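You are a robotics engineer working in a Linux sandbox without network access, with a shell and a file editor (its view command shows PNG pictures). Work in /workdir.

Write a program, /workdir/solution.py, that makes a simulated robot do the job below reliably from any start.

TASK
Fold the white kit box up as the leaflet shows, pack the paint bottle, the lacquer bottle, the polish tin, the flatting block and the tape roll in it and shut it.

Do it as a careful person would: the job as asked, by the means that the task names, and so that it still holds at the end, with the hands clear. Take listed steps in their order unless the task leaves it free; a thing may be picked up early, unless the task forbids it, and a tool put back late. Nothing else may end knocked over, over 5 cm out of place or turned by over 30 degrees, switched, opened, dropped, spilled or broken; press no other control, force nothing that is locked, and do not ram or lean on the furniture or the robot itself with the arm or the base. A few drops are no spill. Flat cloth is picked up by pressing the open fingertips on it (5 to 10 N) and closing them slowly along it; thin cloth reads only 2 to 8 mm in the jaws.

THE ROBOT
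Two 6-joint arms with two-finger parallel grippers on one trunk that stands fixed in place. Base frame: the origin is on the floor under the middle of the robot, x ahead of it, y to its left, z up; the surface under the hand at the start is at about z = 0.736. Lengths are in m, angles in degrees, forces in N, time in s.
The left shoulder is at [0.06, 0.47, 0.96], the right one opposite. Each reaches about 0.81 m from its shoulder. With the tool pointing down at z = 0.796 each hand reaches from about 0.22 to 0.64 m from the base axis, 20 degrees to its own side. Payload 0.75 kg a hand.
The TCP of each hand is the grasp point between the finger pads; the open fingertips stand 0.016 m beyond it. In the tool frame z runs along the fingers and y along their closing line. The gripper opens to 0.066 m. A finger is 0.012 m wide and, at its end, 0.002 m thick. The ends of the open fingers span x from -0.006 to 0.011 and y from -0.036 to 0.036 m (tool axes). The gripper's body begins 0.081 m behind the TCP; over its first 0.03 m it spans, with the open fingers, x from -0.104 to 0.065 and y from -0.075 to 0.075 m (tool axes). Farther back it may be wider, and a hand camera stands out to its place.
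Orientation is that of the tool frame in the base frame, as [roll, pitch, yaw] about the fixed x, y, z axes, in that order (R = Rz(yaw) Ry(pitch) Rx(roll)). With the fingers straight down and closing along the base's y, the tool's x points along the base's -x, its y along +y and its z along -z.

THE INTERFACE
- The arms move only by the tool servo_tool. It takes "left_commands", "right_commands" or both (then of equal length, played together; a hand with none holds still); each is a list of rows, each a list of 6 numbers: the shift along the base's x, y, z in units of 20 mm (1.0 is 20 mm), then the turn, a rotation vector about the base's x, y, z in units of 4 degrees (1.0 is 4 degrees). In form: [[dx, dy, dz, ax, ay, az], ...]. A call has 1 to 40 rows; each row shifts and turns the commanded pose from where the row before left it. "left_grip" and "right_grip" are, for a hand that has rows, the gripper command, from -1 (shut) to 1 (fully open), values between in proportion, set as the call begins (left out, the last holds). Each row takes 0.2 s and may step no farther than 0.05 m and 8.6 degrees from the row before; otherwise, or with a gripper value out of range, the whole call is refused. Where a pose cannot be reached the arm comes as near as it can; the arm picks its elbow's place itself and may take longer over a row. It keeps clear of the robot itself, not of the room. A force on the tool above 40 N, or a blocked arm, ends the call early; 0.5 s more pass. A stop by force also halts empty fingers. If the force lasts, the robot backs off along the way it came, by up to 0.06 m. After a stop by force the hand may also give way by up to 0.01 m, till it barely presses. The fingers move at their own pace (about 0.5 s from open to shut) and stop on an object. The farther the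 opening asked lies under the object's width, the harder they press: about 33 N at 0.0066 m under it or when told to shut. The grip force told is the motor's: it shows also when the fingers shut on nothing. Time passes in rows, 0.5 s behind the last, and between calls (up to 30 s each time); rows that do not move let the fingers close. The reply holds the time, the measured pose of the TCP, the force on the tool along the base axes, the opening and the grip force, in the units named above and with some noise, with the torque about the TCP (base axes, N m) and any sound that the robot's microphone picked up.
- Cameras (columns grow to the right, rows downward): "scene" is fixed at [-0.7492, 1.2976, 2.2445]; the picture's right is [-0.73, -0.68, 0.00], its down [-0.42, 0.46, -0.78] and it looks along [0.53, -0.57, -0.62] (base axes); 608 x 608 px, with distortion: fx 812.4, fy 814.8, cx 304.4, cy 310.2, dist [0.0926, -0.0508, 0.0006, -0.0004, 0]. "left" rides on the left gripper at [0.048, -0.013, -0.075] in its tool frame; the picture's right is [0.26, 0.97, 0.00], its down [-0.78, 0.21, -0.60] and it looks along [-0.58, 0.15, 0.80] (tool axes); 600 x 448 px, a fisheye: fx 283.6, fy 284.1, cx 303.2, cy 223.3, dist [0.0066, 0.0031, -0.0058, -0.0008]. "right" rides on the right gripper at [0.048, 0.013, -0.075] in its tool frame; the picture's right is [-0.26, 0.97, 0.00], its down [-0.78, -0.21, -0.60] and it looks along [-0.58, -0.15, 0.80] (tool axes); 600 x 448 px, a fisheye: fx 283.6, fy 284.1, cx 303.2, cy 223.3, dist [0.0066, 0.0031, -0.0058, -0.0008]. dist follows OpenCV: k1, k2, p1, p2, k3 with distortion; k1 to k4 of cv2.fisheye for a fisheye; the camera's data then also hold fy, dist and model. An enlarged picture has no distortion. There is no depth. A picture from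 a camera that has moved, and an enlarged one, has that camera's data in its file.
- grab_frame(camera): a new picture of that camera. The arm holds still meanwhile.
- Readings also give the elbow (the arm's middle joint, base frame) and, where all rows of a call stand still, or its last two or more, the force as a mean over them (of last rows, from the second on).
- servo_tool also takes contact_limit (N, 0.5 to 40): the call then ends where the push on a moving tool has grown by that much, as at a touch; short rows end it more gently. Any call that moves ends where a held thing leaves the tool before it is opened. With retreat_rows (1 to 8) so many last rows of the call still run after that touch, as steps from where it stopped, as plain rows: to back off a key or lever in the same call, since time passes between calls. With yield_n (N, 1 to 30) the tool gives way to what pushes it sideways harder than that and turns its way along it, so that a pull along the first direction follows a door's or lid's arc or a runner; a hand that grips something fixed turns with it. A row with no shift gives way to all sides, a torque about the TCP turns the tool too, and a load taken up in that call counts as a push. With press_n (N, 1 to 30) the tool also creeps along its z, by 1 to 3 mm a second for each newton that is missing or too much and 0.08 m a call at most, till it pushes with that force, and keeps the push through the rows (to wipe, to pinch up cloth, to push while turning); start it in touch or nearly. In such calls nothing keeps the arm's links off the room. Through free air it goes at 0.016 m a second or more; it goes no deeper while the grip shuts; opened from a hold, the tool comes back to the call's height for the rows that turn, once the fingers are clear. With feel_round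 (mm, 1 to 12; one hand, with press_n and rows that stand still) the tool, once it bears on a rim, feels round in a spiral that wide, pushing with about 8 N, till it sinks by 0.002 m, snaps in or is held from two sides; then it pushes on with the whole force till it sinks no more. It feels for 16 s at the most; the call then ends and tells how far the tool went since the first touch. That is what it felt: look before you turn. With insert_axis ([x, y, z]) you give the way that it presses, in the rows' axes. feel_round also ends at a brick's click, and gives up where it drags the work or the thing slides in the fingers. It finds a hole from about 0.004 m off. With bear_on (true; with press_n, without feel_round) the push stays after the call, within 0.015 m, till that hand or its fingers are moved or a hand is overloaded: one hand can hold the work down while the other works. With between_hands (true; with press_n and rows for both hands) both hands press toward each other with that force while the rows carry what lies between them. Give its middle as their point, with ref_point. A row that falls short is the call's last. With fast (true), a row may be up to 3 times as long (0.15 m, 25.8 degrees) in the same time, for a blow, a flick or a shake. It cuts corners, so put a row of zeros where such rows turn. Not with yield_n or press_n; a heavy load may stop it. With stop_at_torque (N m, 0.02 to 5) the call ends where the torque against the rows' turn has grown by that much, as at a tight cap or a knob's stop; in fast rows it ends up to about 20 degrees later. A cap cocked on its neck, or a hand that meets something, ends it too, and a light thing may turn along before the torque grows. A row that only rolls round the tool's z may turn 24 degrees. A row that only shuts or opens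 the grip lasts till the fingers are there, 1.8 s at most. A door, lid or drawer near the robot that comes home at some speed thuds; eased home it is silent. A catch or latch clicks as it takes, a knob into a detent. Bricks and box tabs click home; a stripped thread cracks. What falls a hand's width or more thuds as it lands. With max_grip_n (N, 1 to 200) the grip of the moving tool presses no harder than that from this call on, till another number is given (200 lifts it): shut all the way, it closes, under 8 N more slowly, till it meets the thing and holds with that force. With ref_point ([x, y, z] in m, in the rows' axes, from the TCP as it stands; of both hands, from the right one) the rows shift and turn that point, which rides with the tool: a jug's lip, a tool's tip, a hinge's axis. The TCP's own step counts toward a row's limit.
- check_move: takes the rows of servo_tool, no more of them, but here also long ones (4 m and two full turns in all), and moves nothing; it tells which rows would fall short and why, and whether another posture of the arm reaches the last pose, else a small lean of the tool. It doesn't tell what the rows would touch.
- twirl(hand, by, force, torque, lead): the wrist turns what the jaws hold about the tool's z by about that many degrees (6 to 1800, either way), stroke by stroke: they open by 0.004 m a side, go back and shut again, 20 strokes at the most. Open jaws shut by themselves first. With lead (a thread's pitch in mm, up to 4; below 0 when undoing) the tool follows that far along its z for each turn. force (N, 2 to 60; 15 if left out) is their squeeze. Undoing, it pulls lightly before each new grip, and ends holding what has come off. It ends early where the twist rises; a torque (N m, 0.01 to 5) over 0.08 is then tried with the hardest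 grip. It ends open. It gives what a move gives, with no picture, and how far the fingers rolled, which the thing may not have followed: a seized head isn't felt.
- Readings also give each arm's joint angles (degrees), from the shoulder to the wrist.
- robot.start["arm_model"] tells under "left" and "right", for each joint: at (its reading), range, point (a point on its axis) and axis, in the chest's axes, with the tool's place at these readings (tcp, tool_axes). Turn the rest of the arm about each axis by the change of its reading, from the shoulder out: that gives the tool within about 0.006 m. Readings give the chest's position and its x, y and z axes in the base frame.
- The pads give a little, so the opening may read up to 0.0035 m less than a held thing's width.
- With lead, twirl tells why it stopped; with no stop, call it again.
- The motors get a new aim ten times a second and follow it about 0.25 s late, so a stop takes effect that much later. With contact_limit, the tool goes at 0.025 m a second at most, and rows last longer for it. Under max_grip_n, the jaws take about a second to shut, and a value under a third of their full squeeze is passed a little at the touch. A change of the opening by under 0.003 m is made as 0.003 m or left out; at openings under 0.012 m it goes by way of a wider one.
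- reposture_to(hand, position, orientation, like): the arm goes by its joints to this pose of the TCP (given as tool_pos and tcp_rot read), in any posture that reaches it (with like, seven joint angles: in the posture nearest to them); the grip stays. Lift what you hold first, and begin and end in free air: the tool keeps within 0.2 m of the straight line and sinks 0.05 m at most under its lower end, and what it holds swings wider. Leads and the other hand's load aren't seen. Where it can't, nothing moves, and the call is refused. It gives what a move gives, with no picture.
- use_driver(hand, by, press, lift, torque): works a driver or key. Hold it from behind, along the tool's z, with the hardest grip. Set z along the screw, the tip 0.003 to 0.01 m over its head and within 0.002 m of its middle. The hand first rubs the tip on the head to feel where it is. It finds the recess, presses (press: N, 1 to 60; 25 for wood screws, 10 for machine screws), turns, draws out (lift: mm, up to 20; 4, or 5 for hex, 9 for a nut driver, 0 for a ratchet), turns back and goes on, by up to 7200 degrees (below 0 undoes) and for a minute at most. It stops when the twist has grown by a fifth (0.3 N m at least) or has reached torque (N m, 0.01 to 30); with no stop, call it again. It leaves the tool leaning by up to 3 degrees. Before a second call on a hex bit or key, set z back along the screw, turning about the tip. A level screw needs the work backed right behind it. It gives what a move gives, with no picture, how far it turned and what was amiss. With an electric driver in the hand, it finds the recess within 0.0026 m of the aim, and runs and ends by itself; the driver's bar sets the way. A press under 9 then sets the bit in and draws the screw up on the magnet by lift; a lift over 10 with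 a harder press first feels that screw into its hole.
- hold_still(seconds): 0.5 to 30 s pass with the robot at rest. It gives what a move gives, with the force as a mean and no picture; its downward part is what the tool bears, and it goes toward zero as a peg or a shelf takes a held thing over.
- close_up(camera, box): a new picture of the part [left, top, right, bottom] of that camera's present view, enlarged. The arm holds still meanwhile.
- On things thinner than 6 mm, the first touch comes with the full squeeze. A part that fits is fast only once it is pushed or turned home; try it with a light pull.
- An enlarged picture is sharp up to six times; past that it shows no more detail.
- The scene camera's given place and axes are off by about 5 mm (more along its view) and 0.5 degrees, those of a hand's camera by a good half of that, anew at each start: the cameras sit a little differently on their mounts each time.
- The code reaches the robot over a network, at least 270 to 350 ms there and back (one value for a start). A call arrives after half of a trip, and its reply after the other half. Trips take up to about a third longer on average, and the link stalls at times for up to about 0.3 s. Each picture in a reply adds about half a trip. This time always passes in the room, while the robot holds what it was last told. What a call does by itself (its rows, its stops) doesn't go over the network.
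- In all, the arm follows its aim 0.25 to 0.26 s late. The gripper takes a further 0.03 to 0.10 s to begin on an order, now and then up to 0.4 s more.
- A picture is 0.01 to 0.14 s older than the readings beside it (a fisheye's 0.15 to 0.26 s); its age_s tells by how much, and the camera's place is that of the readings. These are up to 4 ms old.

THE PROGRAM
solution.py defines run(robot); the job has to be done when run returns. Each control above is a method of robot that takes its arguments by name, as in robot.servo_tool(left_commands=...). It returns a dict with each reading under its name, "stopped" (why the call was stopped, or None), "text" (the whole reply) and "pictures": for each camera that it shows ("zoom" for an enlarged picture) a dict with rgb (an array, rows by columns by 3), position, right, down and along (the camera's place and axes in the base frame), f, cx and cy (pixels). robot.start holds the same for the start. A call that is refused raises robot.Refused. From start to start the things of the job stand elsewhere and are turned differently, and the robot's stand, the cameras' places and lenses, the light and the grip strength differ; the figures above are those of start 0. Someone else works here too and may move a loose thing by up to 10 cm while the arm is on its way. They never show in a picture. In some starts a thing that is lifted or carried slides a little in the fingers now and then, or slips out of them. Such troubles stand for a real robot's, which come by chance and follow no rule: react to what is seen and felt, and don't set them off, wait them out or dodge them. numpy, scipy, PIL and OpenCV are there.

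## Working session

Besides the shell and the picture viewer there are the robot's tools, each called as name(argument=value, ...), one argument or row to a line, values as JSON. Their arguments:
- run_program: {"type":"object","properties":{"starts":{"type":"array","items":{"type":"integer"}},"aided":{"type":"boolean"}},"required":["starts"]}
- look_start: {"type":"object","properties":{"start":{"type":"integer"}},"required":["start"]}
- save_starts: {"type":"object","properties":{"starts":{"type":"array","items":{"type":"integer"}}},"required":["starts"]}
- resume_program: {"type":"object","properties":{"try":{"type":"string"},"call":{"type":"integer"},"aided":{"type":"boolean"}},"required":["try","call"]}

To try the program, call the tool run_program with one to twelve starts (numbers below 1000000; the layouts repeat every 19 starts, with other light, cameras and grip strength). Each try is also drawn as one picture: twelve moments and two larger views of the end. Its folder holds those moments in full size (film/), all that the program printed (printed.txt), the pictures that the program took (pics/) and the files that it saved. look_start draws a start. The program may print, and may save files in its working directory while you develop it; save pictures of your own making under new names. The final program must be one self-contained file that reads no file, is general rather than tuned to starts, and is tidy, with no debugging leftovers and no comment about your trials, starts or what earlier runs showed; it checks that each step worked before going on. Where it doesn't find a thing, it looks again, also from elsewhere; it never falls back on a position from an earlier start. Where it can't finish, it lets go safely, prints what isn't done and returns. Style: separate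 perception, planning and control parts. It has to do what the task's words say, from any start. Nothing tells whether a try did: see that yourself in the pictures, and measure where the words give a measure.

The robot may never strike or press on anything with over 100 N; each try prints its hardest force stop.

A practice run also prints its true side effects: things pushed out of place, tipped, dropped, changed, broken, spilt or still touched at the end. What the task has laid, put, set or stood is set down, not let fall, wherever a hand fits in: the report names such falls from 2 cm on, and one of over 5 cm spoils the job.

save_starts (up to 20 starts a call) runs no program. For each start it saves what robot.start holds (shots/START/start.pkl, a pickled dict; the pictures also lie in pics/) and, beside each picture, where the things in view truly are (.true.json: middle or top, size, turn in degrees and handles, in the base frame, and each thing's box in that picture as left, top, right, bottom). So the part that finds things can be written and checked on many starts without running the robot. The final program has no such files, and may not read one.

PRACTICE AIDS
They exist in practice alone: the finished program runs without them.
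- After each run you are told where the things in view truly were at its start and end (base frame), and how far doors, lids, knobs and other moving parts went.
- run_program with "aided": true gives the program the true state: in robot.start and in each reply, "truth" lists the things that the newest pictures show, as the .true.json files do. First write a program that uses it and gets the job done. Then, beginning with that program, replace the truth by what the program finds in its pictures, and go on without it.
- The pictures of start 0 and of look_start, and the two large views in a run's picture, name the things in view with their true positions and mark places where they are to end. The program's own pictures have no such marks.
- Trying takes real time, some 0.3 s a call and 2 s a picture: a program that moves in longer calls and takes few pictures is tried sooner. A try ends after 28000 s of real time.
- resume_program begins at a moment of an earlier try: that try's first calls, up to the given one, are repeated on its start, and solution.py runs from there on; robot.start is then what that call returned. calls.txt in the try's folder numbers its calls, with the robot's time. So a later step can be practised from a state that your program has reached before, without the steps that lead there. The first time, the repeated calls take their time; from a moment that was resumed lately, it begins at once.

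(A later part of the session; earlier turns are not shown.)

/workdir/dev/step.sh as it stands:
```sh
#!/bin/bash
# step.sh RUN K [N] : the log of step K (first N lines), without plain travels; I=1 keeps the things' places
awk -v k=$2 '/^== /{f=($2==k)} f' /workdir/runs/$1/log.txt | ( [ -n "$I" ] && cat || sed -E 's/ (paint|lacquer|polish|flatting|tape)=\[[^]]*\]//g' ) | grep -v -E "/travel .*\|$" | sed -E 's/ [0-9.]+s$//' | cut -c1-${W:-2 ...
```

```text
truly, at the start (base frame, m): white kit box middle [0.401, -0.042, 0.75], turned -19.0 degrees; paint bottle middle [0.304, -0.329, 0.76], turned -17.0 degrees; white kit box inside top [0.402, -0.04, 0.752], turned -19.0 degrees; lacquer bottle middle [0.379, -0.398, 0.76], turned -180.0 degrees; polish tin middle [0.534, -0.254, 0.759], turned 166.0 degrees; flatting block middle [0.344, 0.332, 0.759], turned -81.0 degrees; tape roll middle [0.64, 0.282, 0.758], turned 14.0 degrees; white kit box right front ear middle [0.481, -0.188, 0.75], turned to -0.0 degrees (shut 90.0, open 0.0); white kit box inner wall middle [0.347, -0.203, 0.75], turned to -0.0 degrees (shut 90.0, open 0.0); white kit box wall top middle [0.356, -0.176, 0.75], turned to -0.0 degrees (shut 90.0, open 0.0); white kit box left back ear middle [0.321, 0.103, 0.75], turned to 0.0 degrees (shut 90.0, open 0.0); white kit box front wall middle [0.365, -0.148, 0.75], turned to -0.0 degrees (shut 90.0, open 0.0); white kit box back wall middle [0.437, 0.064, 0.75], turned to -0.0 degrees (shut 90.0, open 0.0); white kit box left side middle [0.285, -0.003, 0.75], turned to 0.0 degrees (shut 90.0, open 0.0); white kit box left lid wing middle [0.366, 0.205, 0.75], turned to 0.0 degrees (shut 90.0, open 0.0); white kit box lid middle [0.471, 0.166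, 0.75], turned to 0.0 degrees (shut 90.0, open 0.0)
truly, at the end (base frame, m): white kit box wall top middle [0.407, -0.133, 0.802], turned to 83.0 degrees (shut 90.0, open 0.0); white kit box front wall middle [0.407, -0.136, 0.776], turned to 89.5 degrees (shut 90.0, open 0.0); white kit box inner wall middle [0.407, -0.129, 0.777], turned to 96.1 degrees (shut 90.0, open 0.0); white kit box lid flap middle [0.407, -0.126, 0.78], turned to 90.1 degrees (shut 90.0, open 0.0); white kit box lid middle [0.407, -0.044, 0.801], turned to 90.0 degrees (shut 90.0, open 0.0); white kit box left side middle [0.31, -0.05, 0.776], turned to 89.2 degrees (shut 90.0, open 0.0); white kit box back wall middle [0.406, 0.037, 0.776], turned to 90.0 degrees (shut 90.0, open 0.0); white kit box right side middle [0.504, -0.049, 0.776], turned to 89.2 degrees (shut 90.0, open 0.0)
truly, parts that move: white kit box right front ear turns from 90 (shut) to 0 (open) degrees: -0 at the start, -16.9 to 148.8 on the way, 89.6 at the end; white kit box inner wall turns from 90 (shut) to 0 (open) degrees: -0 at the start, -0 to 109.8 on the way, 96.1 at the end; white kit box wall top turns from 90 (shut) to 0 (open) degrees: -0 at the start, -0 to 86.2 on the way, 83 at the end; white kit box left back ear turns from 90 (shut) to 0 (open) degrees: 0 at the start, -9.6 to 147.2 on the way, 89.6 at the end; white kit box front wall turns from 90 (shut) to 0 (open) degrees: -0 at the start, -0 to 92 on the way, 89.5 at the end; white kit box back wall turns from 90 (shut) to 0 (open) degrees: -0 at the start, -0.2 to 90.5 on the way, 90 at the end; white kit box left side turns from 90 (shut) to 0 (open) degrees: 0 at the start, 0 to 144.2 on the way, 89.2 at the end; white kit box left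 lid wing turns from 90 (shut) to 0 (open) degrees: 0 at the start, 0 to 163.9 on the way, 97.6 at the end

start 88: the program ran to its end; ended at 1289 s after 568 calls; force stops 0; side effects: none; picture: runs/100_start88/film.png
truly, at the start (base frame, m): white kit box middle [0.418, -0.044, 0.75], turned -10.0 degrees; paint bottle middle [0.29, -0.341, 0.76], turned 27.0 degrees; white kit box inside top [0.419, -0.043, 0.752], turned -10.0 degrees; lacquer bottle middle [0.363, -0.437, 0.76], turned 12.0 degrees; polish tin middle [0.503, -0.291, 0.759], turned -26.0 degrees; flatting block middle [0.389, 0.406, 0.759], turned 123.0 degrees; tape roll middle [0.569, 0.441, 0.758], turned 59.0 degrees; white kit box inner wall middle [0.388, -0.211, 0.75], turned to -0.0 degrees (shut 90.0, open 0.0); white kit box wall top middle [0.393, -0.183, 0.75], turned to -0.0 degrees (shut 90.0, open 0.0); white kit box front wall middle [0.398, -0.155, 0.75], turned to -0.0 degrees (shut 90.0, open 0.0); white kit box left front ear middle [0.278, -0.133, 0.75], turned to -0.0 degrees (shut 90.0, open 0.0); white kit box left back ear middle [0.318, 0.087, 0.75], turned to 0.0 degrees (shut 90.0, open 0.0); white kit box left lid wing middle [0.348, 0.195, 0.75], turned to 0.0 degrees (shut 90.0, open 0.0); white kit box right front ear middle [0.518, -0.177, 0.75], turned to -0.0 degrees (shut 90.0, open 0.0); white kit box back wall middle [0.438, 0.066, 0.75], turned to -0.0 degrees (shut 90.0, open 0.0); white kit box lid middle [0.458, 0.171, 0.75], turned to 0.0 degrees (shut 90.0, open 0.0)
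truly, at the end (base frame, m): white kit box wall top middle [0.413, -0.133, 0.802], turned to 78.9 degrees (shut 90.0, open 0.0); white kit box front wall middle [0.413, -0.137, 0.776], turned to 89.6 degrees (shut 90.0, open 0.0); white kit box inner wall middle [0.413, -0.129, 0.778], turned to 100.2 degrees (shut 90.0, open 0.0); white kit box left lid wing middle [0.322, -0.049, 0.781], turned to 96.4 degrees (shut 90.0, open 0.0); white kit box lid middle [0.412, -0.044, 0.8], turned to 91.5 degrees (shut 90.0, open 0.0); white kit box left side middle [0.315, -0.051, 0.776], turned to 89.3 degrees (shut 90.0, open 0.0); white kit box back wall middle [0.41, 0.037, 0.776], turned to 89.3 degrees (shut 90.0, open 0.0); white kit box right side middle [0.509, -0.048, 0.776], turned to 89.3 degrees (shut 90.0, open 0.0)
truly, parts that move: white kit box inner wall turns from 90 (shut) to 0 (open) degrees: -0 at the start, -0 to 119 on the way, 100.2 at the end; white kit box wall top turns from 90 (shut) to 0 (open) degrees: -0 at the start, -0 to 82.1 on the way, 78.9 at the end; white kit box front wall turns from 90 (shut) to 0 (open) degrees: -0 at the start, -0 to 91.5 on the way, 89.6 at the end; white kit box left front ear turns from 90 (shut) to 0 (open) degrees: -0 at the start, -24.4 to 148.9 on the way, 89.6 at the end; white kit box left back ear turns from 90 (shut) to 0 (open) degrees: 0 at the start, -10.9 to 146.6 on the way, 89.5 at the end; white kit box left lid wing turns from 90 (shut) to 0 (open) degrees: 0 at the start, 0 to 161.8 on the way, 96.4 at the end; white kit box right front ear turns from 90 (shut) to 0 (open) degrees: -0 at the start, -12.7 to 150.9 on the way, 89.6 at the end; white kit box back wall turns from 90 (shut) to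 0 (open) degrees: -0 at the start, -0 to 90.5 on the way, 89.3 at the end

start 89: the program ran to its end; ended at 1178 s after 516 calls; force stops 0; side effects: none; picture: runs/100_start89/film.png
truly, at the start (base frame, m): white kit box middle [0.424, -0.05, 0.75], turned -22.0 degrees; paint bottle middle [0.351, -0.291, 0.759], turned 68.0 degrees; white kit box inside top [0.425, -0.048, 0.751], turned -22.0 degrees; lacquer bottle middle [0.287, -0.436, 0.759], turned -127.0 degrees; polish tin middle [0.369, -0.424, 0.758], turned 167.0 degrees; flatting block middle [0.471, 0.481, 0.758], turned 176.0 degrees; tape roll middle [0.548, 0.385, 0.757], turned -166.0 degrees; white kit box inner wall middle [0.362, -0.207, 0.75], turned to -0.0 degrees (shut 90.0, open 0.0); white kit box wall top middle [0.372, -0.181, 0.75], turned to -0.0 degrees (shut 90.0, open 0.0); white kit box front wall middle [0.383, -0.154, 0.75], turned to -0.0 degrees (shut 90.0, open 0.0); white kit box left side middle [0.31, -0.005, 0.75], turned to 0.0 degrees (shut 90.0, open 0.0); white kit box left back ear middle [0.351, 0.099, 0.75], turned to 0.0 degrees (shut 90.0, open 0.0); white kit box right front ear middle [0.496, -0.199, 0.75], turned to -0.0 degrees (shut 90.0, open 0.0); white kit box left front ear middle [0.269, -0.11, 0.75], turned to -0.0 degrees (shut 90.0, open 0.0); white kit box back wall middle [0.465, 0.055, 0.75], turned to -0.0 degrees (shut 90.0, open 0.0); white kit box left lid wing middle [0.402, 0.198, 0.75], turned to 0.0 degrees (shut 90.0, open 0.0)
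truly, at the end (base frame, m): white kit box middle [0.408, -0.046, 0.75], turned 1.0 degrees; white kit box wall top middle [0.409, -0.13, 0.801], turned to 78.3 degrees (shut 90.0, open 0.0); white kit box front wall middle [0.409, -0.133, 0.775], turned to 89.6 degrees (shut 90.0, open 0.0); white kit box inner wall middle [0.409, -0.126, 0.777], turned to 100.7 degrees (shut 90.0, open 0.0); white kit box lid flap middle [0.409, -0.121, 0.779], turned to 87.2 degrees (shut 90.0, open 0.0); white kit box lid middle [0.408, -0.039, 0.801], turned to 92.5 degrees (shut 90.0, open 0.0); white kit box left side middle [0.311, -0.047, 0.775], turned to 89.3 degrees (shut 90.0, open 0.0); white kit box back wall middle [0.407, 0.041, 0.775], turned to 87.6 degrees (shut 90.0, open 0.0); white kit box right side middle [0.505, -0.045, 0.775], turned to 89.3 degrees (shut 90.0, open 0.0)
truly, parts that move: white kit box inner wall turns from 90 (shut) to 0 (open) degrees: -0 at the start, -0 to 118.1 on the way, 100.7 at the end; white kit box wall top turns from 90 (shut) to 0 (open) degrees: -0 at the start, -0 to 81.5 on the way, 78.3 at the end; white kit box front wall turns from 90 (shut) to 0 (open) degrees: -0 at the start, -0 to 91.9 on the way, 89.6 at the end; white kit box left side turns from 90 (shut) to 0 (open) degrees: 0 at the start, 0 to 142.6 on the way, 89.3 at the end; white kit box left back ear turns from 90 (shut) to 0 (open) degrees: 0 at the start, -6.6 to 148.2 on the way, 89.6 at the end; white kit box right front ear turns from 90 (shut) to 0 (open) degrees: -0 at the start, -20.2 to 150.6 on the way, 89.6 at the end; white kit box left front ear turns from 90 (shut) to 0 (open) degrees: -0 at the start, -18.1 to 149.3 on the way, 89.6 at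 the end; white kit box back wall turns from 90 (shut) to 0 (open) degrees: -0 at the start, -0.1 to 90.5 on the way, 87.6 at the end

start 90: the program ran to its end; ended at 1298 s after 589 calls; force stops 0; side effects: none; picture: runs/100_start90/film.png
truly, at the start (base frame, m): white kit box middle [0.466, -0.007, 0.751], turned 3.0 degrees; paint bottle middle [0.321, -0.262, 0.761], turned 102.0 degrees; white kit box inside top [0.466, -0.005, 0.753], turned 3.0 degrees; lacquer bottle middle [0.519, -0.316, 0.761], turned 152.0 degrees; polish tin middle [0.425, -0.308, 0.76], turned -71.0 degrees; flatting block middle [0.542, 0.494, 0.76], turned -17.0 degrees; tape roll middle [0.327, 0.301, 0.759], turned -45.0 degrees; white kit box inner wall middle [0.475, -0.176, 0.751], turned to -0.0 degrees (shut 90.0, open 0.0); white kit box wall top middle [0.473, -0.148, 0.751], turned to -0.0 degrees (shut 90.0, open 0.0); white kit box left front ear middle [0.35, -0.125, 0.751], turned to -0.0 degrees (shut 90.0, open 0.0); white kit box left back ear middle [0.339, 0.099, 0.751], turned to 0.0 degrees (shut 90.0, open 0.0); white kit box front wall middle [0.472, -0.119, 0.751], turned to -0.0 degrees (shut 90.0, open 0.0); white kit box left lid wing middle [0.344, 0.21, 0.751], turned to 0.0 degrees (shut 90.0, open 0.0); white kit box back wall middle [0.461, 0.105, 0.751], turned to -0.0 degrees (shut 90.0, open 0.0); white kit box left side middle [0.344, -0.013, 0.751], turned to 0.0 degrees (shut 90.0, open 0.0); white kit box lid middle [0.455, 0.212, 0.751], turned to 0.0 degrees (shut 90.0, open 0.0)
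truly, at the end (base frame, m): white kit box wall top middle [0.421, -0.135, 0.803], turned to 88.1 degrees (shut 90.0, open 0.0); white kit box front wall middle [0.421, -0.138, 0.777], turned to 89.4 degrees (shut 90.0, open 0.0); white kit box inner wall middle [0.421, -0.131, 0.778], turned to 91.1 degrees (shut 90.0, open 0.0); white kit box lid flap middle [0.421, -0.126, 0.778], turned to 86.2 degrees (shut 90.0, open 0.0); white kit box left side middle [0.324, -0.051, 0.777], turned to 89.4 degrees (shut 90.0, open 0.0); white kit box left lid wing middle [0.331, -0.047, 0.781], turned to 96.6 degrees (shut 90.0, open 0.0); white kit box lid middle [0.421, -0.044, 0.801], turned to 93.6 degrees (shut 90.0, open 0.0); white kit box back wall middle [0.42, 0.036, 0.777], turned to 87.6 degrees (shut 90.0, open 0.0); white kit box right side middle [0.517, -0.051, 0.777], turned to 89.4 degrees (shut 90.0, open 0.0)
truly, parts that move: white kit box inner wall turns from 90 (shut) to 0 (open) degrees: -0 at the start, -0 to 108.9 on the way, 91.1 at the end; white kit box wall top turns from 90 (shut) to 0 (open) degrees: -0 at the start, -0 to 97.4 on the way, 88.1 at the end; white kit box left front ear turns from 90 (shut) to 0 (open) degrees: -0 at the start, -23.9 to 150.9 on the way, 89.6 at the end; white kit box left back ear turns from 90 (shut) to 0 (open) degrees: 0 at the start, -10.4 to 148.2 on the way, 89.6 at the end; white kit box front wall turns from 90 (shut) to 0 (open) degrees: -0 at the start, -0 to 91.3 on the way, 89.4 at the end; white kit box left lid wing turns from 90 (shut) to 0 (open) degrees: 0 at the start, 0 to 162.8 on the way, 96.6 at the end; white kit box back wall turns from 90 (shut) to 0 (open) degrees: -0 at the start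, -0.3 to 90.5 on the way, 87.6 at the end; white kit box left side turns from 90 (shut) to 0 (open) degrees: 0 at the start, 0 to 144.7 on the way, 89.4 at the end
make room: stopped in row 5 (right hand): the held thing left the tool; the commanded pose is now the measured one
pack the polish tin: stopped in row 5 (right hand): the held thing left the tool; the commanded pose is now the measured one

start 91: the program ran to its end; ended at 1342 s after 573 calls; force stops 1, the hardest at 40 N; side effects: none; picture: runs/100_start91/film.png
truly, at the start (base frame, m): white kit box middle [0.523, -0.022, 0.742], turned 9.0 degrees; paint bottle middle [0.422, -0.351, 0.751], turned -122.0 degrees; white kit box inside top [0.522, -0.021, 0.743], turned 9.0 degrees; lacquer bottle middle [0.568, -0.415, 0.751], turned 169.0 degrees; polish tin middle [0.624, -0.28, 0.75], turned -45.0 degrees; flatting block middle [0.532, 0.389, 0.75], turned 123.0 degrees; tape roll middle [0.643, 0.414, 0.749], turned 48.0 degrees; white kit box left back ear middle [0.385, 0.07, 0.742], turned to 0.0 degrees (shut 90.0, open 0.0); white kit box left front ear middle [0.419, -0.152, 0.742], turned to -0.0 degrees (shut 90.0, open 0.0); white kit box left lid wing middle [0.379, 0.181, 0.742], turned to 0.0 degrees (shut 90.0, open 0.0); white kit box left side middle [0.402, -0.041, 0.742], turned to 0.0 degrees (shut 90.0, open 0.0); white kit box back wall middle [0.506, 0.089, 0.742], turned to -0.0 degrees (shut 90.0, open 0.0); white kit box lid middle [0.49, 0.194, 0.742], turned to -0.0 degrees (shut 90.0, open 0.0); white kit box front wall middle [0.54, -0.133, 0.742], turned to -0.0 degrees (shut 90.0, open 0.0); white kit box wall top middle [0.544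, -0.162, 0.742], turned to -0.0 degrees (shut 90.0, open 0.0); white kit box inner wall middle [0.548, -0.19, 0.742], turned to -0.0 degrees (shut 90.0, open 0.0)
truly, at the end (base frame, m): white kit box middle [0.423, -0.142, 0.742], turned 41.0 degrees; paint bottle middle [0.397, -0.201, 0.754], turned -47.0 degrees; white kit box inside top [0.422, -0.141, 0.743], turned 41.0 degrees; lacquer bottle middle [0.435, -0.17, 0.754], turned 132.0 degrees; polish tin middle [0.477, -0.133, 0.753], turned -92.0 degrees; flatting block middle [0.433, -0.09, 0.753], turned 133.0 degrees; tape roll middle [0.366, -0.133, 0.752], turned -1.0 degrees; white kit box left side middle [0.35, -0.206, 0.768], turned to 88.7 degrees (shut 90.0, open 0.0); white kit box wall top middle [0.478, -0.205, 0.794], turned to 79.9 degrees (shut 90.0, open 0.0); white kit box left lid wing middle [0.28, -0.118, 0.864], turned to 90.0 degrees (shut 90.0, open 0.0); white kit box inner wall middle [0.475, -0.203, 0.769], turned to 99.2 degrees (shut 90.0, open 0.0); white kit box front wall middle [0.48, -0.208, 0.768], turned to 89.5 degrees (shut 90.0, open 0.0); white kit box left back ear middle [0.316, -0.124, 0.768], turned to 88.6 degrees (shut 90.0, open 0.0); white kit box lid middle [0.337, -0.043, 0.859], turned to 39.5 degrees (shut 90.0, open 0.0); white kit box lid flap middle [0.324, -0.029, 0.958], turned to -25.0 degrees (shut 90.0, open 0.0); white kit box back wall middle [0.354, -0.063, 0.76], turned to 44.5 degrees (shut 90.0, open 0.0)
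truly, parts that move: white kit box left back ear turns from 90 (shut) to 0 (open) degrees: 0 at the start, -6.3 to 148.1 on the way, 88.6 at the end; white kit box left front ear turns from 90 (shut) to 0 (open) degrees: -0 at the start, -18 to 152.6 on the way, 89.7 at the end; white kit box left lid wing turns from 90 (shut) to 0 (open) degrees: 0 at the start, -0.9 to 154.6 on the way, 90 at the end; white kit box left side turns from 90 (shut) to 0 (open) degrees: 0 at the start, -0.4 to 142.6 on the way, 88.7 at the end; white kit box back wall turns from 90 (shut) to 0 (open) degrees: -0 at the start, -0.3 to 90.5 on the way, 44.5 at the end; white kit box lid turns from 90 (shut) to 0 (open) degrees: -0 at the start, -2.5 to 76.9 on the way, 39.5 at the end; white kit box front wall turns from 90 (shut) to 0 (open) degrees: -0 at the start, -0 to 92.5 on the way, 89.5 at the end; white kit box wall top turns from 90 (shut) to 0 (open) degrees: -0 at the start, -0 to 83.4 on the way, 79.9 at the end
shut the lid: stopped in row 7 (right hand): the force on the tool passed its limit at 40 N (the readings are from after the stop); the commanded pose is now the measured one
shut the lid: the box isn't seen as expected
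shut the lid: a pose is out of reach
shut the lid: a pose is out of reach
FAILED 21 shut the lid

start 92: the program ran to its end; ended at 1105 s after 471 calls; force stops 0; side effects: none; picture: runs/100_start92/film.png
truly, at the start (base frame, m): white kit box middle [0.398, -0.078, 0.743], turned 4.0 degrees; paint bottle middle [0.287, -0.369, 0.752], turned 46.0 degrees; white kit box inside top [0.398, -0.077, 0.744], turned 4.0 degrees; lacquer bottle middle [0.503, -0.492, 0.752], turned 74.0 degrees; polish tin middle [0.462, -0.375, 0.751], turned -38.0 degrees; flatting block middle [0.439, 0.389, 0.751], turned 148.0 degrees; tape roll middle [0.611, 0.254, 0.75], turned 39.0 degrees; white kit box back wall middle [0.391, 0.034, 0.743], turned to -0.0 degrees (shut 90.0, open 0.0); white kit box lid middle [0.384, 0.141, 0.743], turned to -0.0 degrees (shut 90.0, open 0.0); white kit box left back ear middle [0.269, 0.025, 0.743], turned to 0.0 degrees (shut 90.0, open 0.0); white kit box left lid wing middle [0.272, 0.136, 0.743], turned to 0.0 degrees (shut 90.0, open 0.0); white kit box inner wall middle [0.41, -0.247, 0.743], turned to -0.0 degrees (shut 90.0, open 0.0); white kit box left side middle [0.276, -0.086, 0.743], turned to 0.0 degrees (shut 90.0, open 0.0); white kit box right back ear middle [0.513, 0.041, 0.743], turned to 0.0 degrees (shut 90.0, open 0.0); white kit box right lid wing middle [0.495, 0.151, 0.743], turned to 0.0 degrees (shut 90.0, open 0.0); white kit box wall top middle [0.408, -0.219, 0.743], turned to -0.0 degrees (shut 90.0, open 0.0)
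truly, at the end (base frame, m): white kit box middle [0.399, -0.055, 0.743], turned 0.0 degrees; white kit box wall top middle [0.399, -0.139, 0.795], turned to 78.4 degrees (shut 90.0, open 0.0); white kit box front wall middle [0.399, -0.142, 0.769], turned to 89.6 degrees (shut 90.0, open 0.0); white kit box inner wall middle [0.399, -0.135, 0.77], turned to 100.6 degrees (shut 90.0, open 0.0); white kit box lid middle [0.399, -0.049, 0.793], turned to 92.0 degrees (shut 90.0, open 0.0); white kit box left side middle [0.302, -0.055, 0.769], turned to 89.3 degrees (shut 90.0, open 0.0); white kit box back wall middle [0.399, 0.032, 0.769], turned to 88.9 degrees (shut 90.0, open 0.0); white kit box right lid wing middle [0.49, -0.052, 0.773], turned to 94.6 degrees (shut 90.0, open 0.0); white kit box right side middle [0.496, -0.055, 0.769], turned to 89.3 degrees (shut 90.0, open 0.0); leaflet middle [0.742, -0.198, 0.874], turned -114.0 degrees
truly, parts that move: white kit box back wall turns from 90 (shut) to 0 (open) degrees: -0 at the start, -0.4 to 90.6 on the way, 88.9 at the end; white kit box lid turns from 90 (shut) to 0 (open) degrees: -0 at the start, -1 to 92 on the way, 92 at the end; white kit box left back ear turns from 90 (shut) to 0 (open) degrees: 0 at the start, -7.3 to 149.2 on the way, 89.5 at the end; white kit box left lid wing turns from 90 (shut) to 0 (open) degrees: 0 at the start, 0 to 160.6 on the way, 95.6 at the end; white kit box inner wall turns from 90 (shut) to 0 (open) degrees: -0 at the start, -0 to 121.5 on the way, 100.6 at the end; white kit box left side turns from 90 (shut) to 0 (open) degrees: 0 at the start, 0 to 143 on the way, 89.3 at the end; white kit box right back ear turns from 90 (shut) to 0 (open) degrees: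 0 at the start, -7.5 to 150.8 on the way, 89.5 at the end; white kit box right lid wing turns from 90 (shut) to 0 (open) degrees: 0 at the start, 0 to 159.3 on the way, 94.6 at the end

start 93: the program ran to its end; ended at 1227 s after 561 calls; force stops 0; side effects: none; picture: runs/100_start93/film.png
truly, at the start (base frame, m): white kit box middle [0.498, 0.034, 0.734], turned -13.0 degrees; paint bottle middle [0.375, -0.407, 0.744], turned -32.0 degrees; white kit box inside top [0.499, 0.035, 0.736], turned -13.0 degrees; lacquer bottle middle [0.334, -0.188, 0.744], turned 47.0 degrees; polish tin middle [0.493, -0.354, 0.743], turned 72.0 degrees; flatting block middle [0.476, 0.457, 0.743], turned -39.0 degrees; tape roll middle [0.652, 0.43, 0.742], turned -56.0 degrees; white kit box inner wall middle [0.46, -0.132, 0.734], turned to -0.0 degrees (shut 90.0, open 0.0); white kit box wall top middle [0.466, -0.104, 0.734], turned to -0.0 degrees (shut 90.0, open 0.0); white kit box left front ear middle [0.354, -0.048, 0.734], turned to -0.0 degrees (shut 90.0, open 0.0); white kit box front wall middle [0.473, -0.076, 0.734], turned to -0.0 degrees (shut 90.0, open 0.0); white kit box left back ear middle [0.405, 0.17, 0.734], turned to 0.0 degrees (shut 90.0, open 0.0); white kit box left side middle [0.379, 0.061, 0.734], turned to 0.0 degrees (shut 90.0, open 0.0); white kit box right front ear middle [0.592, -0.104, 0.734], turned to -0.0 degrees (shut 90.0, open 0.0); white kit box left lid wing middle [0.44, 0.276, 0.734], turned to 0.0 degrees (shut 90.0, open 0.0); white kit box back wall middle [0.524, 0.143, 0.734], turned to -0.0 degrees (shut 90.0, open 0.0)
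truly, at the end (base frame, m): white kit box middle [0.396, -0.061, 0.734], turned -1.0 degrees; white kit box wall top middle [0.394, -0.144, 0.786], turned to 78.0 degrees (shut 90.0, open 0.0); white kit box front wall middle [0.394, -0.148, 0.76], turned to 89.6 degrees (shut 90.0, open 0.0); white kit box inner wall middle [0.394, -0.141, 0.761], turned to 101.0 degrees (shut 90.0, open 0.0); white kit box lid flap middle [0.394, -0.136, 0.763], turned to 87.1 degrees (shut 90.0, open 0.0); white kit box lid middle [0.396, -0.054, 0.785], turned to 92.6 degrees (shut 90.0, open 0.0); white kit box left lid wing middle [0.305, -0.055, 0.765], turned to 94.7 degrees (shut 90.0, open 0.0); white kit box left side middle [0.299, -0.059, 0.76], turned to 89.3 degrees (shut 90.0, open 0.0); white kit box back wall middle [0.398, 0.027, 0.76], turned to 87.6 degrees (shut 90.0, open 0.0); white kit box right side middle [0.492, -0.063, 0.76], turned to 89.3 degrees (shut 90.0, open 0.0)
truly, parts that move: white kit box inner wall turns from 90 (shut) to 0 (open) degrees: -0 at the start, -0 to 120.6 on the way, 101 at the end; white kit box wall top turns from 90 (shut) to 0 (open) degrees: -0 at the start, -0 to 81.6 on the way, 78 at the end; white kit box left front ear turns from 90 (shut) to 0 (open) degrees: -0 at the start, -17.4 to 151.3 on the way, 89.6 at the end; white kit box front wall turns from 90 (shut) to 0 (open) degrees: -0 at the start, -0 to 92.7 on the way, 89.6 at the end; white kit box left back ear turns from 90 (shut) to 0 (open) degrees: 0 at the start, -5.8 to 146 on the way, 89.6 at the end; white kit box left side turns from 90 (shut) to 0 (open) degrees: 0 at the start, 0 to 142.3 on the way, 89.3 at the end; white kit box right front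 ear turns from 90 (shut) to 0 (open) degrees: -0 at the start, -14.5 to 149.3 on the way, 89.6 at the end; white kit box left lid wing turns from 90 (shut) to 0 (open) degrees: 0 at the start, 0 to 159.5 on the way, 94.7 at the end

start 94: the program ran to its end; ended at 1233 s after 574 calls; force stops 0; side effects: none; picture: runs/100_start94/film.png
truly, at the start (base frame, m): white kit box middle [0.437, -0.071, 0.738], turned 21.0 degrees; paint bottle middle [0.352, -0.311, 0.747], turned -90.0 degrees; white kit box inside top [0.436, -0.07, 0.739], turned 21.0 degrees; lacquer bottle middle [0.406, -0.423, 0.747], turned -58.0 degrees; polish tin middle [0.583, -0.498, 0.746], turned -75.0 degrees; flatting block middle [0.515, 0.483, 0.746], turned 91.0 degrees; tape roll middle [0.422, 0.408, 0.745], turned -64.0 degrees; white kit box left front ear middle [0.362, -0.22, 0.738], turned to -0.0 degrees (shut 90.0, open 0.0); white kit box inner wall middle [0.497, -0.23, 0.738], turned to -0.0 degrees (shut 90.0, open 0.0); white kit box wall top middle [0.487, -0.203, 0.738], turned to -0.0 degrees (shut 90.0, open 0.0); white kit box front wall middle [0.476, -0.176, 0.738], turned to -0.0 degrees (shut 90.0, open 0.0); white kit box lid middle [0.359, 0.134, 0.738], turned to -0.0 degrees (shut 90.0, open 0.0); white kit box back wall middle [0.397, 0.034, 0.738], turned to -0.0 degrees (shut 90.0, open 0.0); white kit box left lid wing middle [0.253, 0.097, 0.738], turned to 0.0 degrees (shut 90.0, open 0.0); white kit box left back ear middle [0.283, -0.01, 0.738], turned to 0.0 degrees (shut 90.0, open 0.0); white kit box left side middle [0.322, -0.115, 0.738], turned to 0.0 degrees (shut 90.0, open 0.0)
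truly, at the end (base frame, m): white kit box middle [0.397, -0.058, 0.738], turned 0.0 degrees; white kit box wall top middle [0.398, -0.141, 0.789], turned to 85.6 degrees (shut 90.0, open 0.0); white kit box front wall middle [0.398, -0.145, 0.763], turned to 89.4 degrees (shut 90.0, open 0.0); white kit box inner wall middle [0.398, -0.138, 0.764], turned to 93.6 degrees (shut 90.0, open 0.0); white kit box lid flap middle [0.398, -0.133, 0.769], turned to 87.6 degrees (shut 90.0, open 0.0); white kit box lid middle [0.397, -0.051, 0.789], turned to 92.0 degrees (shut 90.0, open 0.0); white kit box left side middle [0.301, -0.058, 0.763], turned to 89.2 degrees (shut 90.0, open 0.0); white kit box right side middle [0.494, -0.057, 0.763], turned to 89.2 degrees (shut 90.0, open 0.0); white kit box back wall middle [0.397, 0.03, 0.763], turned to 87.5 degrees (shut 90.0, open 0.0)
truly, parts that move: white kit box left front ear turns from 90 (shut) to 0 (open) degrees: -0 at the start, -23.8 to 150.7 on the way, 89.6 at the end; white kit box inner wall turns from 90 (shut) to 0 (open) degrees: -0 at the start, -0 to 109.1 on the way, 93.6 at the end; white kit box wall top turns from 90 (shut) to 0 (open) degrees: -0 at the start, -0 to 91.1 on the way, 85.6 at the end; white kit box front wall turns from 90 (shut) to 0 (open) degrees: -0 at the start, -0 to 91.4 on the way, 89.4 at the end; white kit box lid turns from 90 (shut) to 0 (open) degrees: -0 at the start, -2.3 to 92 on the way, 92 at the end; white kit box back wall turns from 90 (shut) to 0 (open) degrees: -0 at the start, -0 to 90.5 on the way, 87.5 at the end; white kit box left lid wing turns from 90 (shut) to 0 (open) degrees: 0 at the start, -0.7 to 162.2 on the way, 96.1 at the end; white kit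 box left back ear turns from 90 (shut) to 0 (open) degrees: 0 at the start, -10.4 to 146.2 on the way, 89.5 at the end
pack the polish tin: stopped in row 14 (right hand): the held thing left the tool; the commanded pose is now the measured one

start 95: the program ran to its end; ended at 1129 s after 513 calls; force stops 0; side effects: none; picture: runs/100_start95/film.png
truly, at the start (base frame, m): white kit box middle [0.404, -0.024, 0.748], turned -7.0 degrees; paint bottle middle [0.253, -0.343, 0.757], turned 104.0 degrees; white kit box inside top [0.404, -0.022, 0.749], turned -7.0 degrees; lacquer bottle middle [0.412, -0.33, 0.757], turned -64.0 degrees; polish tin middle [0.555, -0.292, 0.756], turned 45.0 degrees; flatting block middle [0.302, 0.375, 0.756], turned -122.0 degrees; tape roll middle [0.514, 0.416, 0.755], turned -108.0 degrees; white kit box left back ear middle [0.297, 0.102, 0.748], turned to 0.0 degrees (shut 90.0, open 0.0); white kit box back wall middle [0.418, 0.088, 0.748], turned to -0.0 degrees (shut 90.0, open 0.0); white kit box left side middle [0.283, -0.009, 0.748], turned to 0.0 degrees (shut 90.0, open 0.0); white kit box left lid wing middle [0.321, 0.211, 0.748], turned to 0.0 degrees (shut 90.0, open 0.0); white kit box lid middle [0.431, 0.194, 0.748], turned to 0.0 degrees (shut 90.0, open 0.0); white kit box right back ear middle [0.539, 0.072, 0.748], turned to 0.0 degrees (shut 90.0, open 0.0); white kit box left front ear middle [0.269, -0.12, 0.748], turned to -0.0 degrees (shut 90.0, open 0.0); white kit box wall top middle [0.387, -0.164, 0.748], turned to -0.0 degrees (shut 90.0, open 0.0); white kit box inner wall middle [0.383, -0.192, 0.748], turned to -0.0 degrees (shut 90.0, open 0.0)
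truly, at the end (base frame, m): white kit box middle [0.405, -0.059, 0.748], turned 1.0 degrees; white kit box wall top middle [0.406, -0.142, 0.8], turned to 77.9 degrees (shut 90.0, open 0.0); white kit box front wall middle [0.406, -0.146, 0.774], turned to 89.6 degrees (shut 90.0, open 0.0); white kit box inner wall middle [0.406, -0.139, 0.775], turned to 101.1 degrees (shut 90.0, open 0.0); white kit box lid flap middle [0.406, -0.134, 0.778], turned to 87.3 degrees (shut 90.0, open 0.0); white kit box lid middle [0.405, -0.052, 0.799], turned to 92.4 degrees (shut 90.0, open 0.0); white kit box left side middle [0.309, -0.06, 0.774], turned to 89.2 degrees (shut 90.0, open 0.0); white kit box back wall middle [0.405, 0.029, 0.774], turned to 87.6 degrees (shut 90.0, open 0.0); white kit box right side middle [0.502, -0.058, 0.774], turned to 89.2 degrees (shut 90.0, open 0.0); leaflet middle [0.756, 0.15, 0.879], turned -80.0 degrees
truly, parts that move: white kit box left back ear turns from 90 (shut) to 0 (open) degrees: 0 at the start, -7.9 to 149.6 on the way, 89.6 at the end; white kit box back wall turns from 90 (shut) to 0 (open) degrees: -0 at the start, -0.1 to 90.5 on the way, 87.6 at the end; white kit box left side turns from 90 (shut) to 0 (open) degrees: 0 at the start, 0 to 143.2 on the way, 89.2 at the end; white kit box left lid wing turns from 90 (shut) to 0 (open) degrees: 0 at the start, 0 to 159.1 on the way, 94.3 at the end; white kit box lid turns from 90 (shut) to 0 (open) degrees: 0 at the start, -1.6 to 92.4 on the way, 92.4 at the end; white kit box right back ear turns from 90 (shut) to 0 (open) degrees: 0 at the start, -6.1 to 148.9 on the way, 89.6 at the end; white kit box left front ear turns from 90 (shut) to 0 (open) degrees: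 -0 at the start, -19.7 to 150.3 on the way, 89.6 at the end; white kit box wall top turns from 90 (shut) to 0 (open) degrees: -0 at the start, -0 to 81.1 on the way, 77.9 at the end
pack the lacquer bottle: stopped in row 6 (right hand): the held thing left the tool; the commanded pose is now the measured one
```

```bash
cd /workdir; python3 dev/sum.py 100; dev/step.sh 100_start91 21 60
```

```text
100_start75 t= 1265 pries {'11': 2, '12': 2, '13': 4, '3': 2, '4': 2, '9': 2} | s+=83 s-=83 fe+=89 fe-=90 be+=90 be-=88 | w+=98 w-=98 flap=53 back=21 | back=87 lid=93 flap=87 | pinch 21 press 2
  [9] lock the front wall: the inner wall doesn't fold down
100_start80 t= 1265 pries {'11': 2, '12': 2, '13': 2, '3': 2, '4': 2, '9': 2} | s+=82 s-=82 fe+=90 fe-=90 be+=89 be-=89 | w+=96 w-=95 flap=52 back=21 | back=87 lid=92 flap=87 | pinch 29 press 2
  [9] # 242 ["right hand out of reach, approached as far as the arm can: row 1 (row 1: the arm can't take that pose 
  [9] lock the front wall: the inner wall doesn't fold down
  [9] # 285 ["right hand out of reach, approached as far as the arm can: row 1 (row 1: the arm can't take that pose 
100_start86 t= 1201 pries {'11': 2, '12': 2, '13': 2, '3': 4, '4': 2, '9': 2} | s+=82 s-=83 fe+=89 fe-=92 be+=88 be-=89 | w+=95 w-=95 flap=53 back=20 | back=89 lid=93 flap=87 | pinch 13 press 2
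  [2] lay the blank out: stopped in row 6 (right hand): the force on the tool passed its limit at 40 N (the readings are from afte
100_start87 t= 1247 pries {'11': 4, '12': 2, '13': 2, '3': 2, '4': 2, '9': 2} | s+=82 s-=83 fe+=89 fe-=90 be+=90 be-=88 | w+=93 w-=98 flap=52 back=21 | back=90 lid=90 flap=90 | pinch 1 press 2
100_start88 t= 1289 pries {'11': 4, '12': 2, '13': 2, '3': 2, '4': 6, '9': 2} | s+=81 s-=83 fe+=90 fe-=89 be+=90 be-=88 | w+=97 w-=96 flap=47 back=19 | back=90 lid=91 flap=89 | pinch 1 press 4
  [15] ITEM polish tin 448 BAD
  [15] ITEM polish tin 450 BAD
100_start89 t= 1178 pries {'11': 2, '12': 2, '13': 2, '3': 2, '4': 2, '9': 2} | s+=82 s-=82 fe+=90 fe-=89 be+=90 be-=89 | w+=95 w-=95 flap=53 back=21 | back=87 lid=92 flap=87 | pinch 1 press 4
100_start90 t= 1298 pries {'11': 2, '12': 4, '13': 2, '3': 2, '4': 2, '9': 2} | s+=82 s-=83 fe+=90 fe-=90 be+=90 be-=89 | w+=97 w-=97 flap=52 back=21 | back=87 lid=93 flap=86 | pinch 15 press 2
  [1] make room: stopped in row 5 (right hand): the held thing left the tool; the commanded pose is now the measured one
  [15] pack the polish tin: stopped in row 5 (right hand): the held thing left the tool; the commanded pose is now the measured one
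100_start91 t= 1342 pries {'11': 2, '12': 2, '13': 4, '3': 2, '4': 2, '9': 2} | s+=82 s-=80 fe+=89 fe-=91 be+=88 be-=89 | w+=95 w-=92 flap=44 back=21 | back=45 lid=40 flap=-26 | pinch 1 press 8
  [21] shut the lid: stopped in row 7 (right hand): the force on the tool passed its limit at 40 N (the readings are from after the
  [21] LOOK [518, 519] BAD fit [33 39 30] [431.1 -48.5 -0.1] d[-13.9 -13.5 -3.1] back=90(48) lid=47(39) 4.3s
  [21] LOOK [538] BAD fit [30 27 45] [445.4 -44.6 2.5] d[30.4 87.4 -32.5] back=88(88) lid=90(64) 2.2s
  [21] LOOK [538, 540] BAD fit [18 27 25] [445.4 -44.6 2.5] d[20.4 98.4 -38.5] back=88(86) lid=90(61) 3.9s
  [21] shut the lid: the box isn't seen as expected
  [21] # 550 ['left hand out of reach, approached as far as the arm can: row 19 (row 19: joint 6 at its end (1 is at 
  [21] # 551 ['left hand out of reach, approached as far as the arm can: row 1 (row 1: joint 6 at its end (1 is at th
  [21] shut the lid: a pose is out of reach
  [21] # 564 ['left hand out of reach, approached as far as the arm can: row 8 (row 8: joint 6 at its end (1 is at th
  [21] # 565 ['left hand out of reach, approached as far as the arm can: row 1 (row 1: joint 6 at its end (1 is at th
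  [21] shut the lid: a pose is out of reach
  [21] FAILED 21 shut the lid
100_start92 t= 1105 pries {'11': 2, '12': 2, '13': 2, '3': 2, '4': 2, '9': 2} | s+=82 s-=82 fe+=90 fe-=89 be+=90 be-=89 | w+=95 w-=96 flap=53 back=20 | back=89 lid=92 flap=88 | pinch 1 press 4
100_start93 t= 1227 pries {'11': 6, '12': 2, '13': 2, '3': 4, '4': 2, '9': 2} | s+=82 s-=81 fe+=89 fe-=90 be+=89 be-=88 | w+=97 w-=95 flap=53 back=20 | back=87 lid=92 flap=87 | pinch 1 press 4
100_start94 t= 1232 pries {'11': 4, '12': 2, '13': 4, '3': 2, '4': 2, '9': 2} | s+=82 s-=83 fe+=90 fe-=90 be+=88 be-=87 | w+=92 w-=97 flap=53 back=21 | back=87 lid=92 flap=88 | pinch 15 press 2
  [15] pack the polish tin: stopped in row 14 (right hand): the held thing left the tool; the commanded pose is now the measured on
  [15] ITEM polish tin 449 BAD
100_start95 t= 1129 pries {'11': 2, '12': 2, '13': 2, '3': 2, '4': 2, '9': 2} | s+=82 s-=82 fe+=89 fe-=90 be+=89 be-=90 | w+=95 w-=95 flap=53 back=20 | back=87 lid=92 flap=87 | pinch 1 press 4
  [16] pack the lacquer bottle: stopped in row 6 (right hand): the held thing left the tool; the commanded pose is now the measured
== 21 shut the lid call 497 t=1124
LOOK [499, 500] ok fit [79] [431.1 -41.8 -0.1] d[0.1 -1.8 -0.1] back=19(21)
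502 shut/fold_lid_over r[-1 -94 34] e[-2 -2 -1] F[-10 -5 6] w60 |
504 shut/fold_lid_over l[-1 116 82] e[-1 2 -2] F[-9 8 4] w6 | back=70 lid=8
505 shut/fold_lid_over l[-1 97 68] e[-1 3 -2] F[-10 10 5] w34 | back=89 lid=5 box=[430 -42 1 0]
506 shut/fold_lid_over l[4 75 59] e[4 7 0] F[-10 14 7] w33 | back=90 lid=45 be+=90 be-=90 box=[431 -45 0 0]
507 shut/fold_lid_over r[1 -147 144] e[1 1 -2] F[-1 1 -8] w60 | lid=34 box=[430 -55 1 0]
509 tuck_flap_in/travel l[1 70 61] e[1 3 2] F[-11 11 8] w34 r[3 -24 182] e[3 -3 4] F[18 18 6] w56 | lid=27 flap=52 box=[429 -58 0 0]
510 shut/tuck_flap_in l[-1 75 58] e[-1 2 -1] F[-10 10 3] w34 r[1 -75 117] e[1 1 6] F[13 11 2] w57 | back=84 lid=67 flap=23
# 511 ['stopped in row 7 (right hand): the force on the tool passed its limit at 40 N (the readings are from after the stop); the comman
511 shut/tuck_flap_in l[11 89 56] e[0 0 0] F[-2 1 0] w34 r[21 -64 100] e[0 0 0] F[-8 -10 -1] w56 | back=86 lid=74 flap=6 box=[444 -36 3 0]
PRINT shut the lid: stopped in row 7 (right hand): the force on the tool passed its limit at 40 N (the readings are from after the stop); the commanded pose is now the measured one
512 withdraw l[13 117 114] e[4 -7 12] F[12 -8 -6] w34 |
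513 withdraw r[23 -60 171] e[5 8 10] F[2 1 -5] w55 | back=79 lid=58 flap=23 be+=89 w+=93 be-=89 w-=90
514 rest/travel l[14 118 184] e[1 2 -1] F[-2 0 -7] w34 r[21 -61 187] e[-2 -2 1] F[-1 0 -7] w55 | back=75
515 rest/travel l[-83 379 165] e[-2 1 -1] F[0 0 4] w34 r[-80 -286 167] e[1 -4 1] F[1 2 6] w55 | back=48 lid=39
LOOK [518, 519] BAD fit [33 39 30] [431.1 -48.5 -0.1] d[-13.9 -13.5 -3.1] back=90(48) lid=47(39)
520 inspect/look l[24 331 232] e[-1 1 -3] F[-15 2 -4] w66 r[25 -150 162] e[0 0 -3] F[-12 -6 -2] w66 |
LOOK [518, 519, 521, 522] ok fit [70 69 26] [445. -36.7 2.5] d[0. -1.7 -0.5] back=67(48) lid=12(39)
525 shut/fold_lid_over r[-1 -92 33] e[-1 0 -1] F[-9 -6 6] w60 |
528 shut/fold_lid_over l[0 107 82] e[0 1 -3] F[3 -1 4] w6 | back=60 lid=42
529 shut/fold_lid_over l[1 96 67] e[1 1 -3] F[-10 8 6] w34 | back=71 lid=52
530 shut/fold_lid_over l[4 70 66] e[4 3 7] F[-12 16 13] w34 | back=90 lid=46 box=[447 -38 3 0]
531 shut/fold_lid_over r[3 -148 145] e[2 0 -2] F[-2 1 -7] w60 |
533 tuck_flap_in/travel l[4 69 63] e[4 2 5] F[-7 11 10] w34 r[0 -29 169] e[0 -8 -9] F[11 10 6] w57 | back=87 lid=54 flap=-42 box=[447 -43 2 0]
534 shut/tuck_flap_in l[3 75 64] e[3 1 5] F[-8 9 10] w34 r[-1 -73 114] e[-1 3 3] F[13 14 -1] w56 | lid=66 flap=-5
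535 shut/tuck_flap_in l[-1 77 56] e[-1 2 -3] F[-10 8 4] w34 r[0 -54 76] e[0 12 14] F[-11 -10 7] w58 | back=90 lid=77 flap=-73 box=[444 -53 3 0]
536 inspect/travel r[1 -52 85] e[1 3 5] F[1 -1 -5] w56 | back=86 flap=-63
537 inspect/travel r[0 -146 132] e[0 4 2] F[13 9 -1] w66 | back=88 lid=64 flap=-30 box=[415 -132 35 0]
LOOK [538] BAD fit [30 27 45] [445.4 -44.6 2.5] d[30.4 87.4 -32.5] back=88(88) lid=90(64)
539 inspect/look r[24 -149 163] e[-1 2 -2] F[-14 -7 -2] w66 | back=86 lid=61 flap=-26 box=[425 -143 41 0]
LOOK [538, 540] BAD fit [18 27 25] [445.4 -44.6 2.5] d[20.4 98.4 -38.5] back=88(86) lid=90(61)
PRINT shut the lid: the box isn't seen as expected
541 withdraw l[-6 110 100] e[-3 -1 -1] F[9 -6 -7] w34 |
542 rest/travel l[-78 378 169] e[2 0 3] F[11 -5 -1] w34 r[-107 -281 169] e[1 0 3] F[11 5 0] w66 | back=45 lid=40
LOOK [544, 545] ok fit [26 10 76] [423.6 -146.4 40.4] d[-0.4 -2.4 -0.6] back=47(45) lid=38(40)
548 shut/fold_lid_over r[-1 -92 31] e[-1 0 -3] F[18 3 -7] w60 |
# 550 ['left hand out of reach, approached as far as the arm can: row 19 (row 19: joint 6 at its end (1 is at the shoulder); short by 0.
# 551 ['left hand out of reach, approached as far as the arm can: row 1 (row 1: joint 6 at its end (1 is at the shoulder); short by 0.02
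PRINT shut the lid: a pose is out of reach
552 withdraw l[-5 240 267] e[-1 -1 5] F[4 -12 -1] w6 |
553 withdraw r[6 -132 96] e[10 -2 22] F[-3 0 -7] w60 |
LOOK [558, 559] ok fit [75] [423.3 -145. 40.4] d[-0.7 -1. -0.6] back=50(44) lid=34(40)
562 shut/fold_lid_over r[-1 -92 32] e[-1 0 -2] F[20 4 -8] w60 | box=[423 -143 41 0]
# 564 ['left hand out of reach, approached as far as the arm can: row 8 (row 8: joint 6 at its end (1 is at the shoulder); short by 0.01
# 565 ['left hand out of reach, approached as far as the arm can: row 1 (row 1: joint 6 at its end (1 is at the shoulder); short by 0.02
PRINT shut the lid: a pose is out of reach
566 withdraw l[-2 232 267] e[3 -2 1] F[6 -12 -2] w5 |
567 withdraw r[9 -133 100] e[14 -3 26] F[-6 0 -5] w60 |
PRINT FAILED 21 shut the lid
570 withdraw l[252 420 226] e[0 1 1] F[-1 -2 -8] w5 |
571 withdraw r[-184 -96 224] e[0 0 3] F[1 1 -9] w60 |
```

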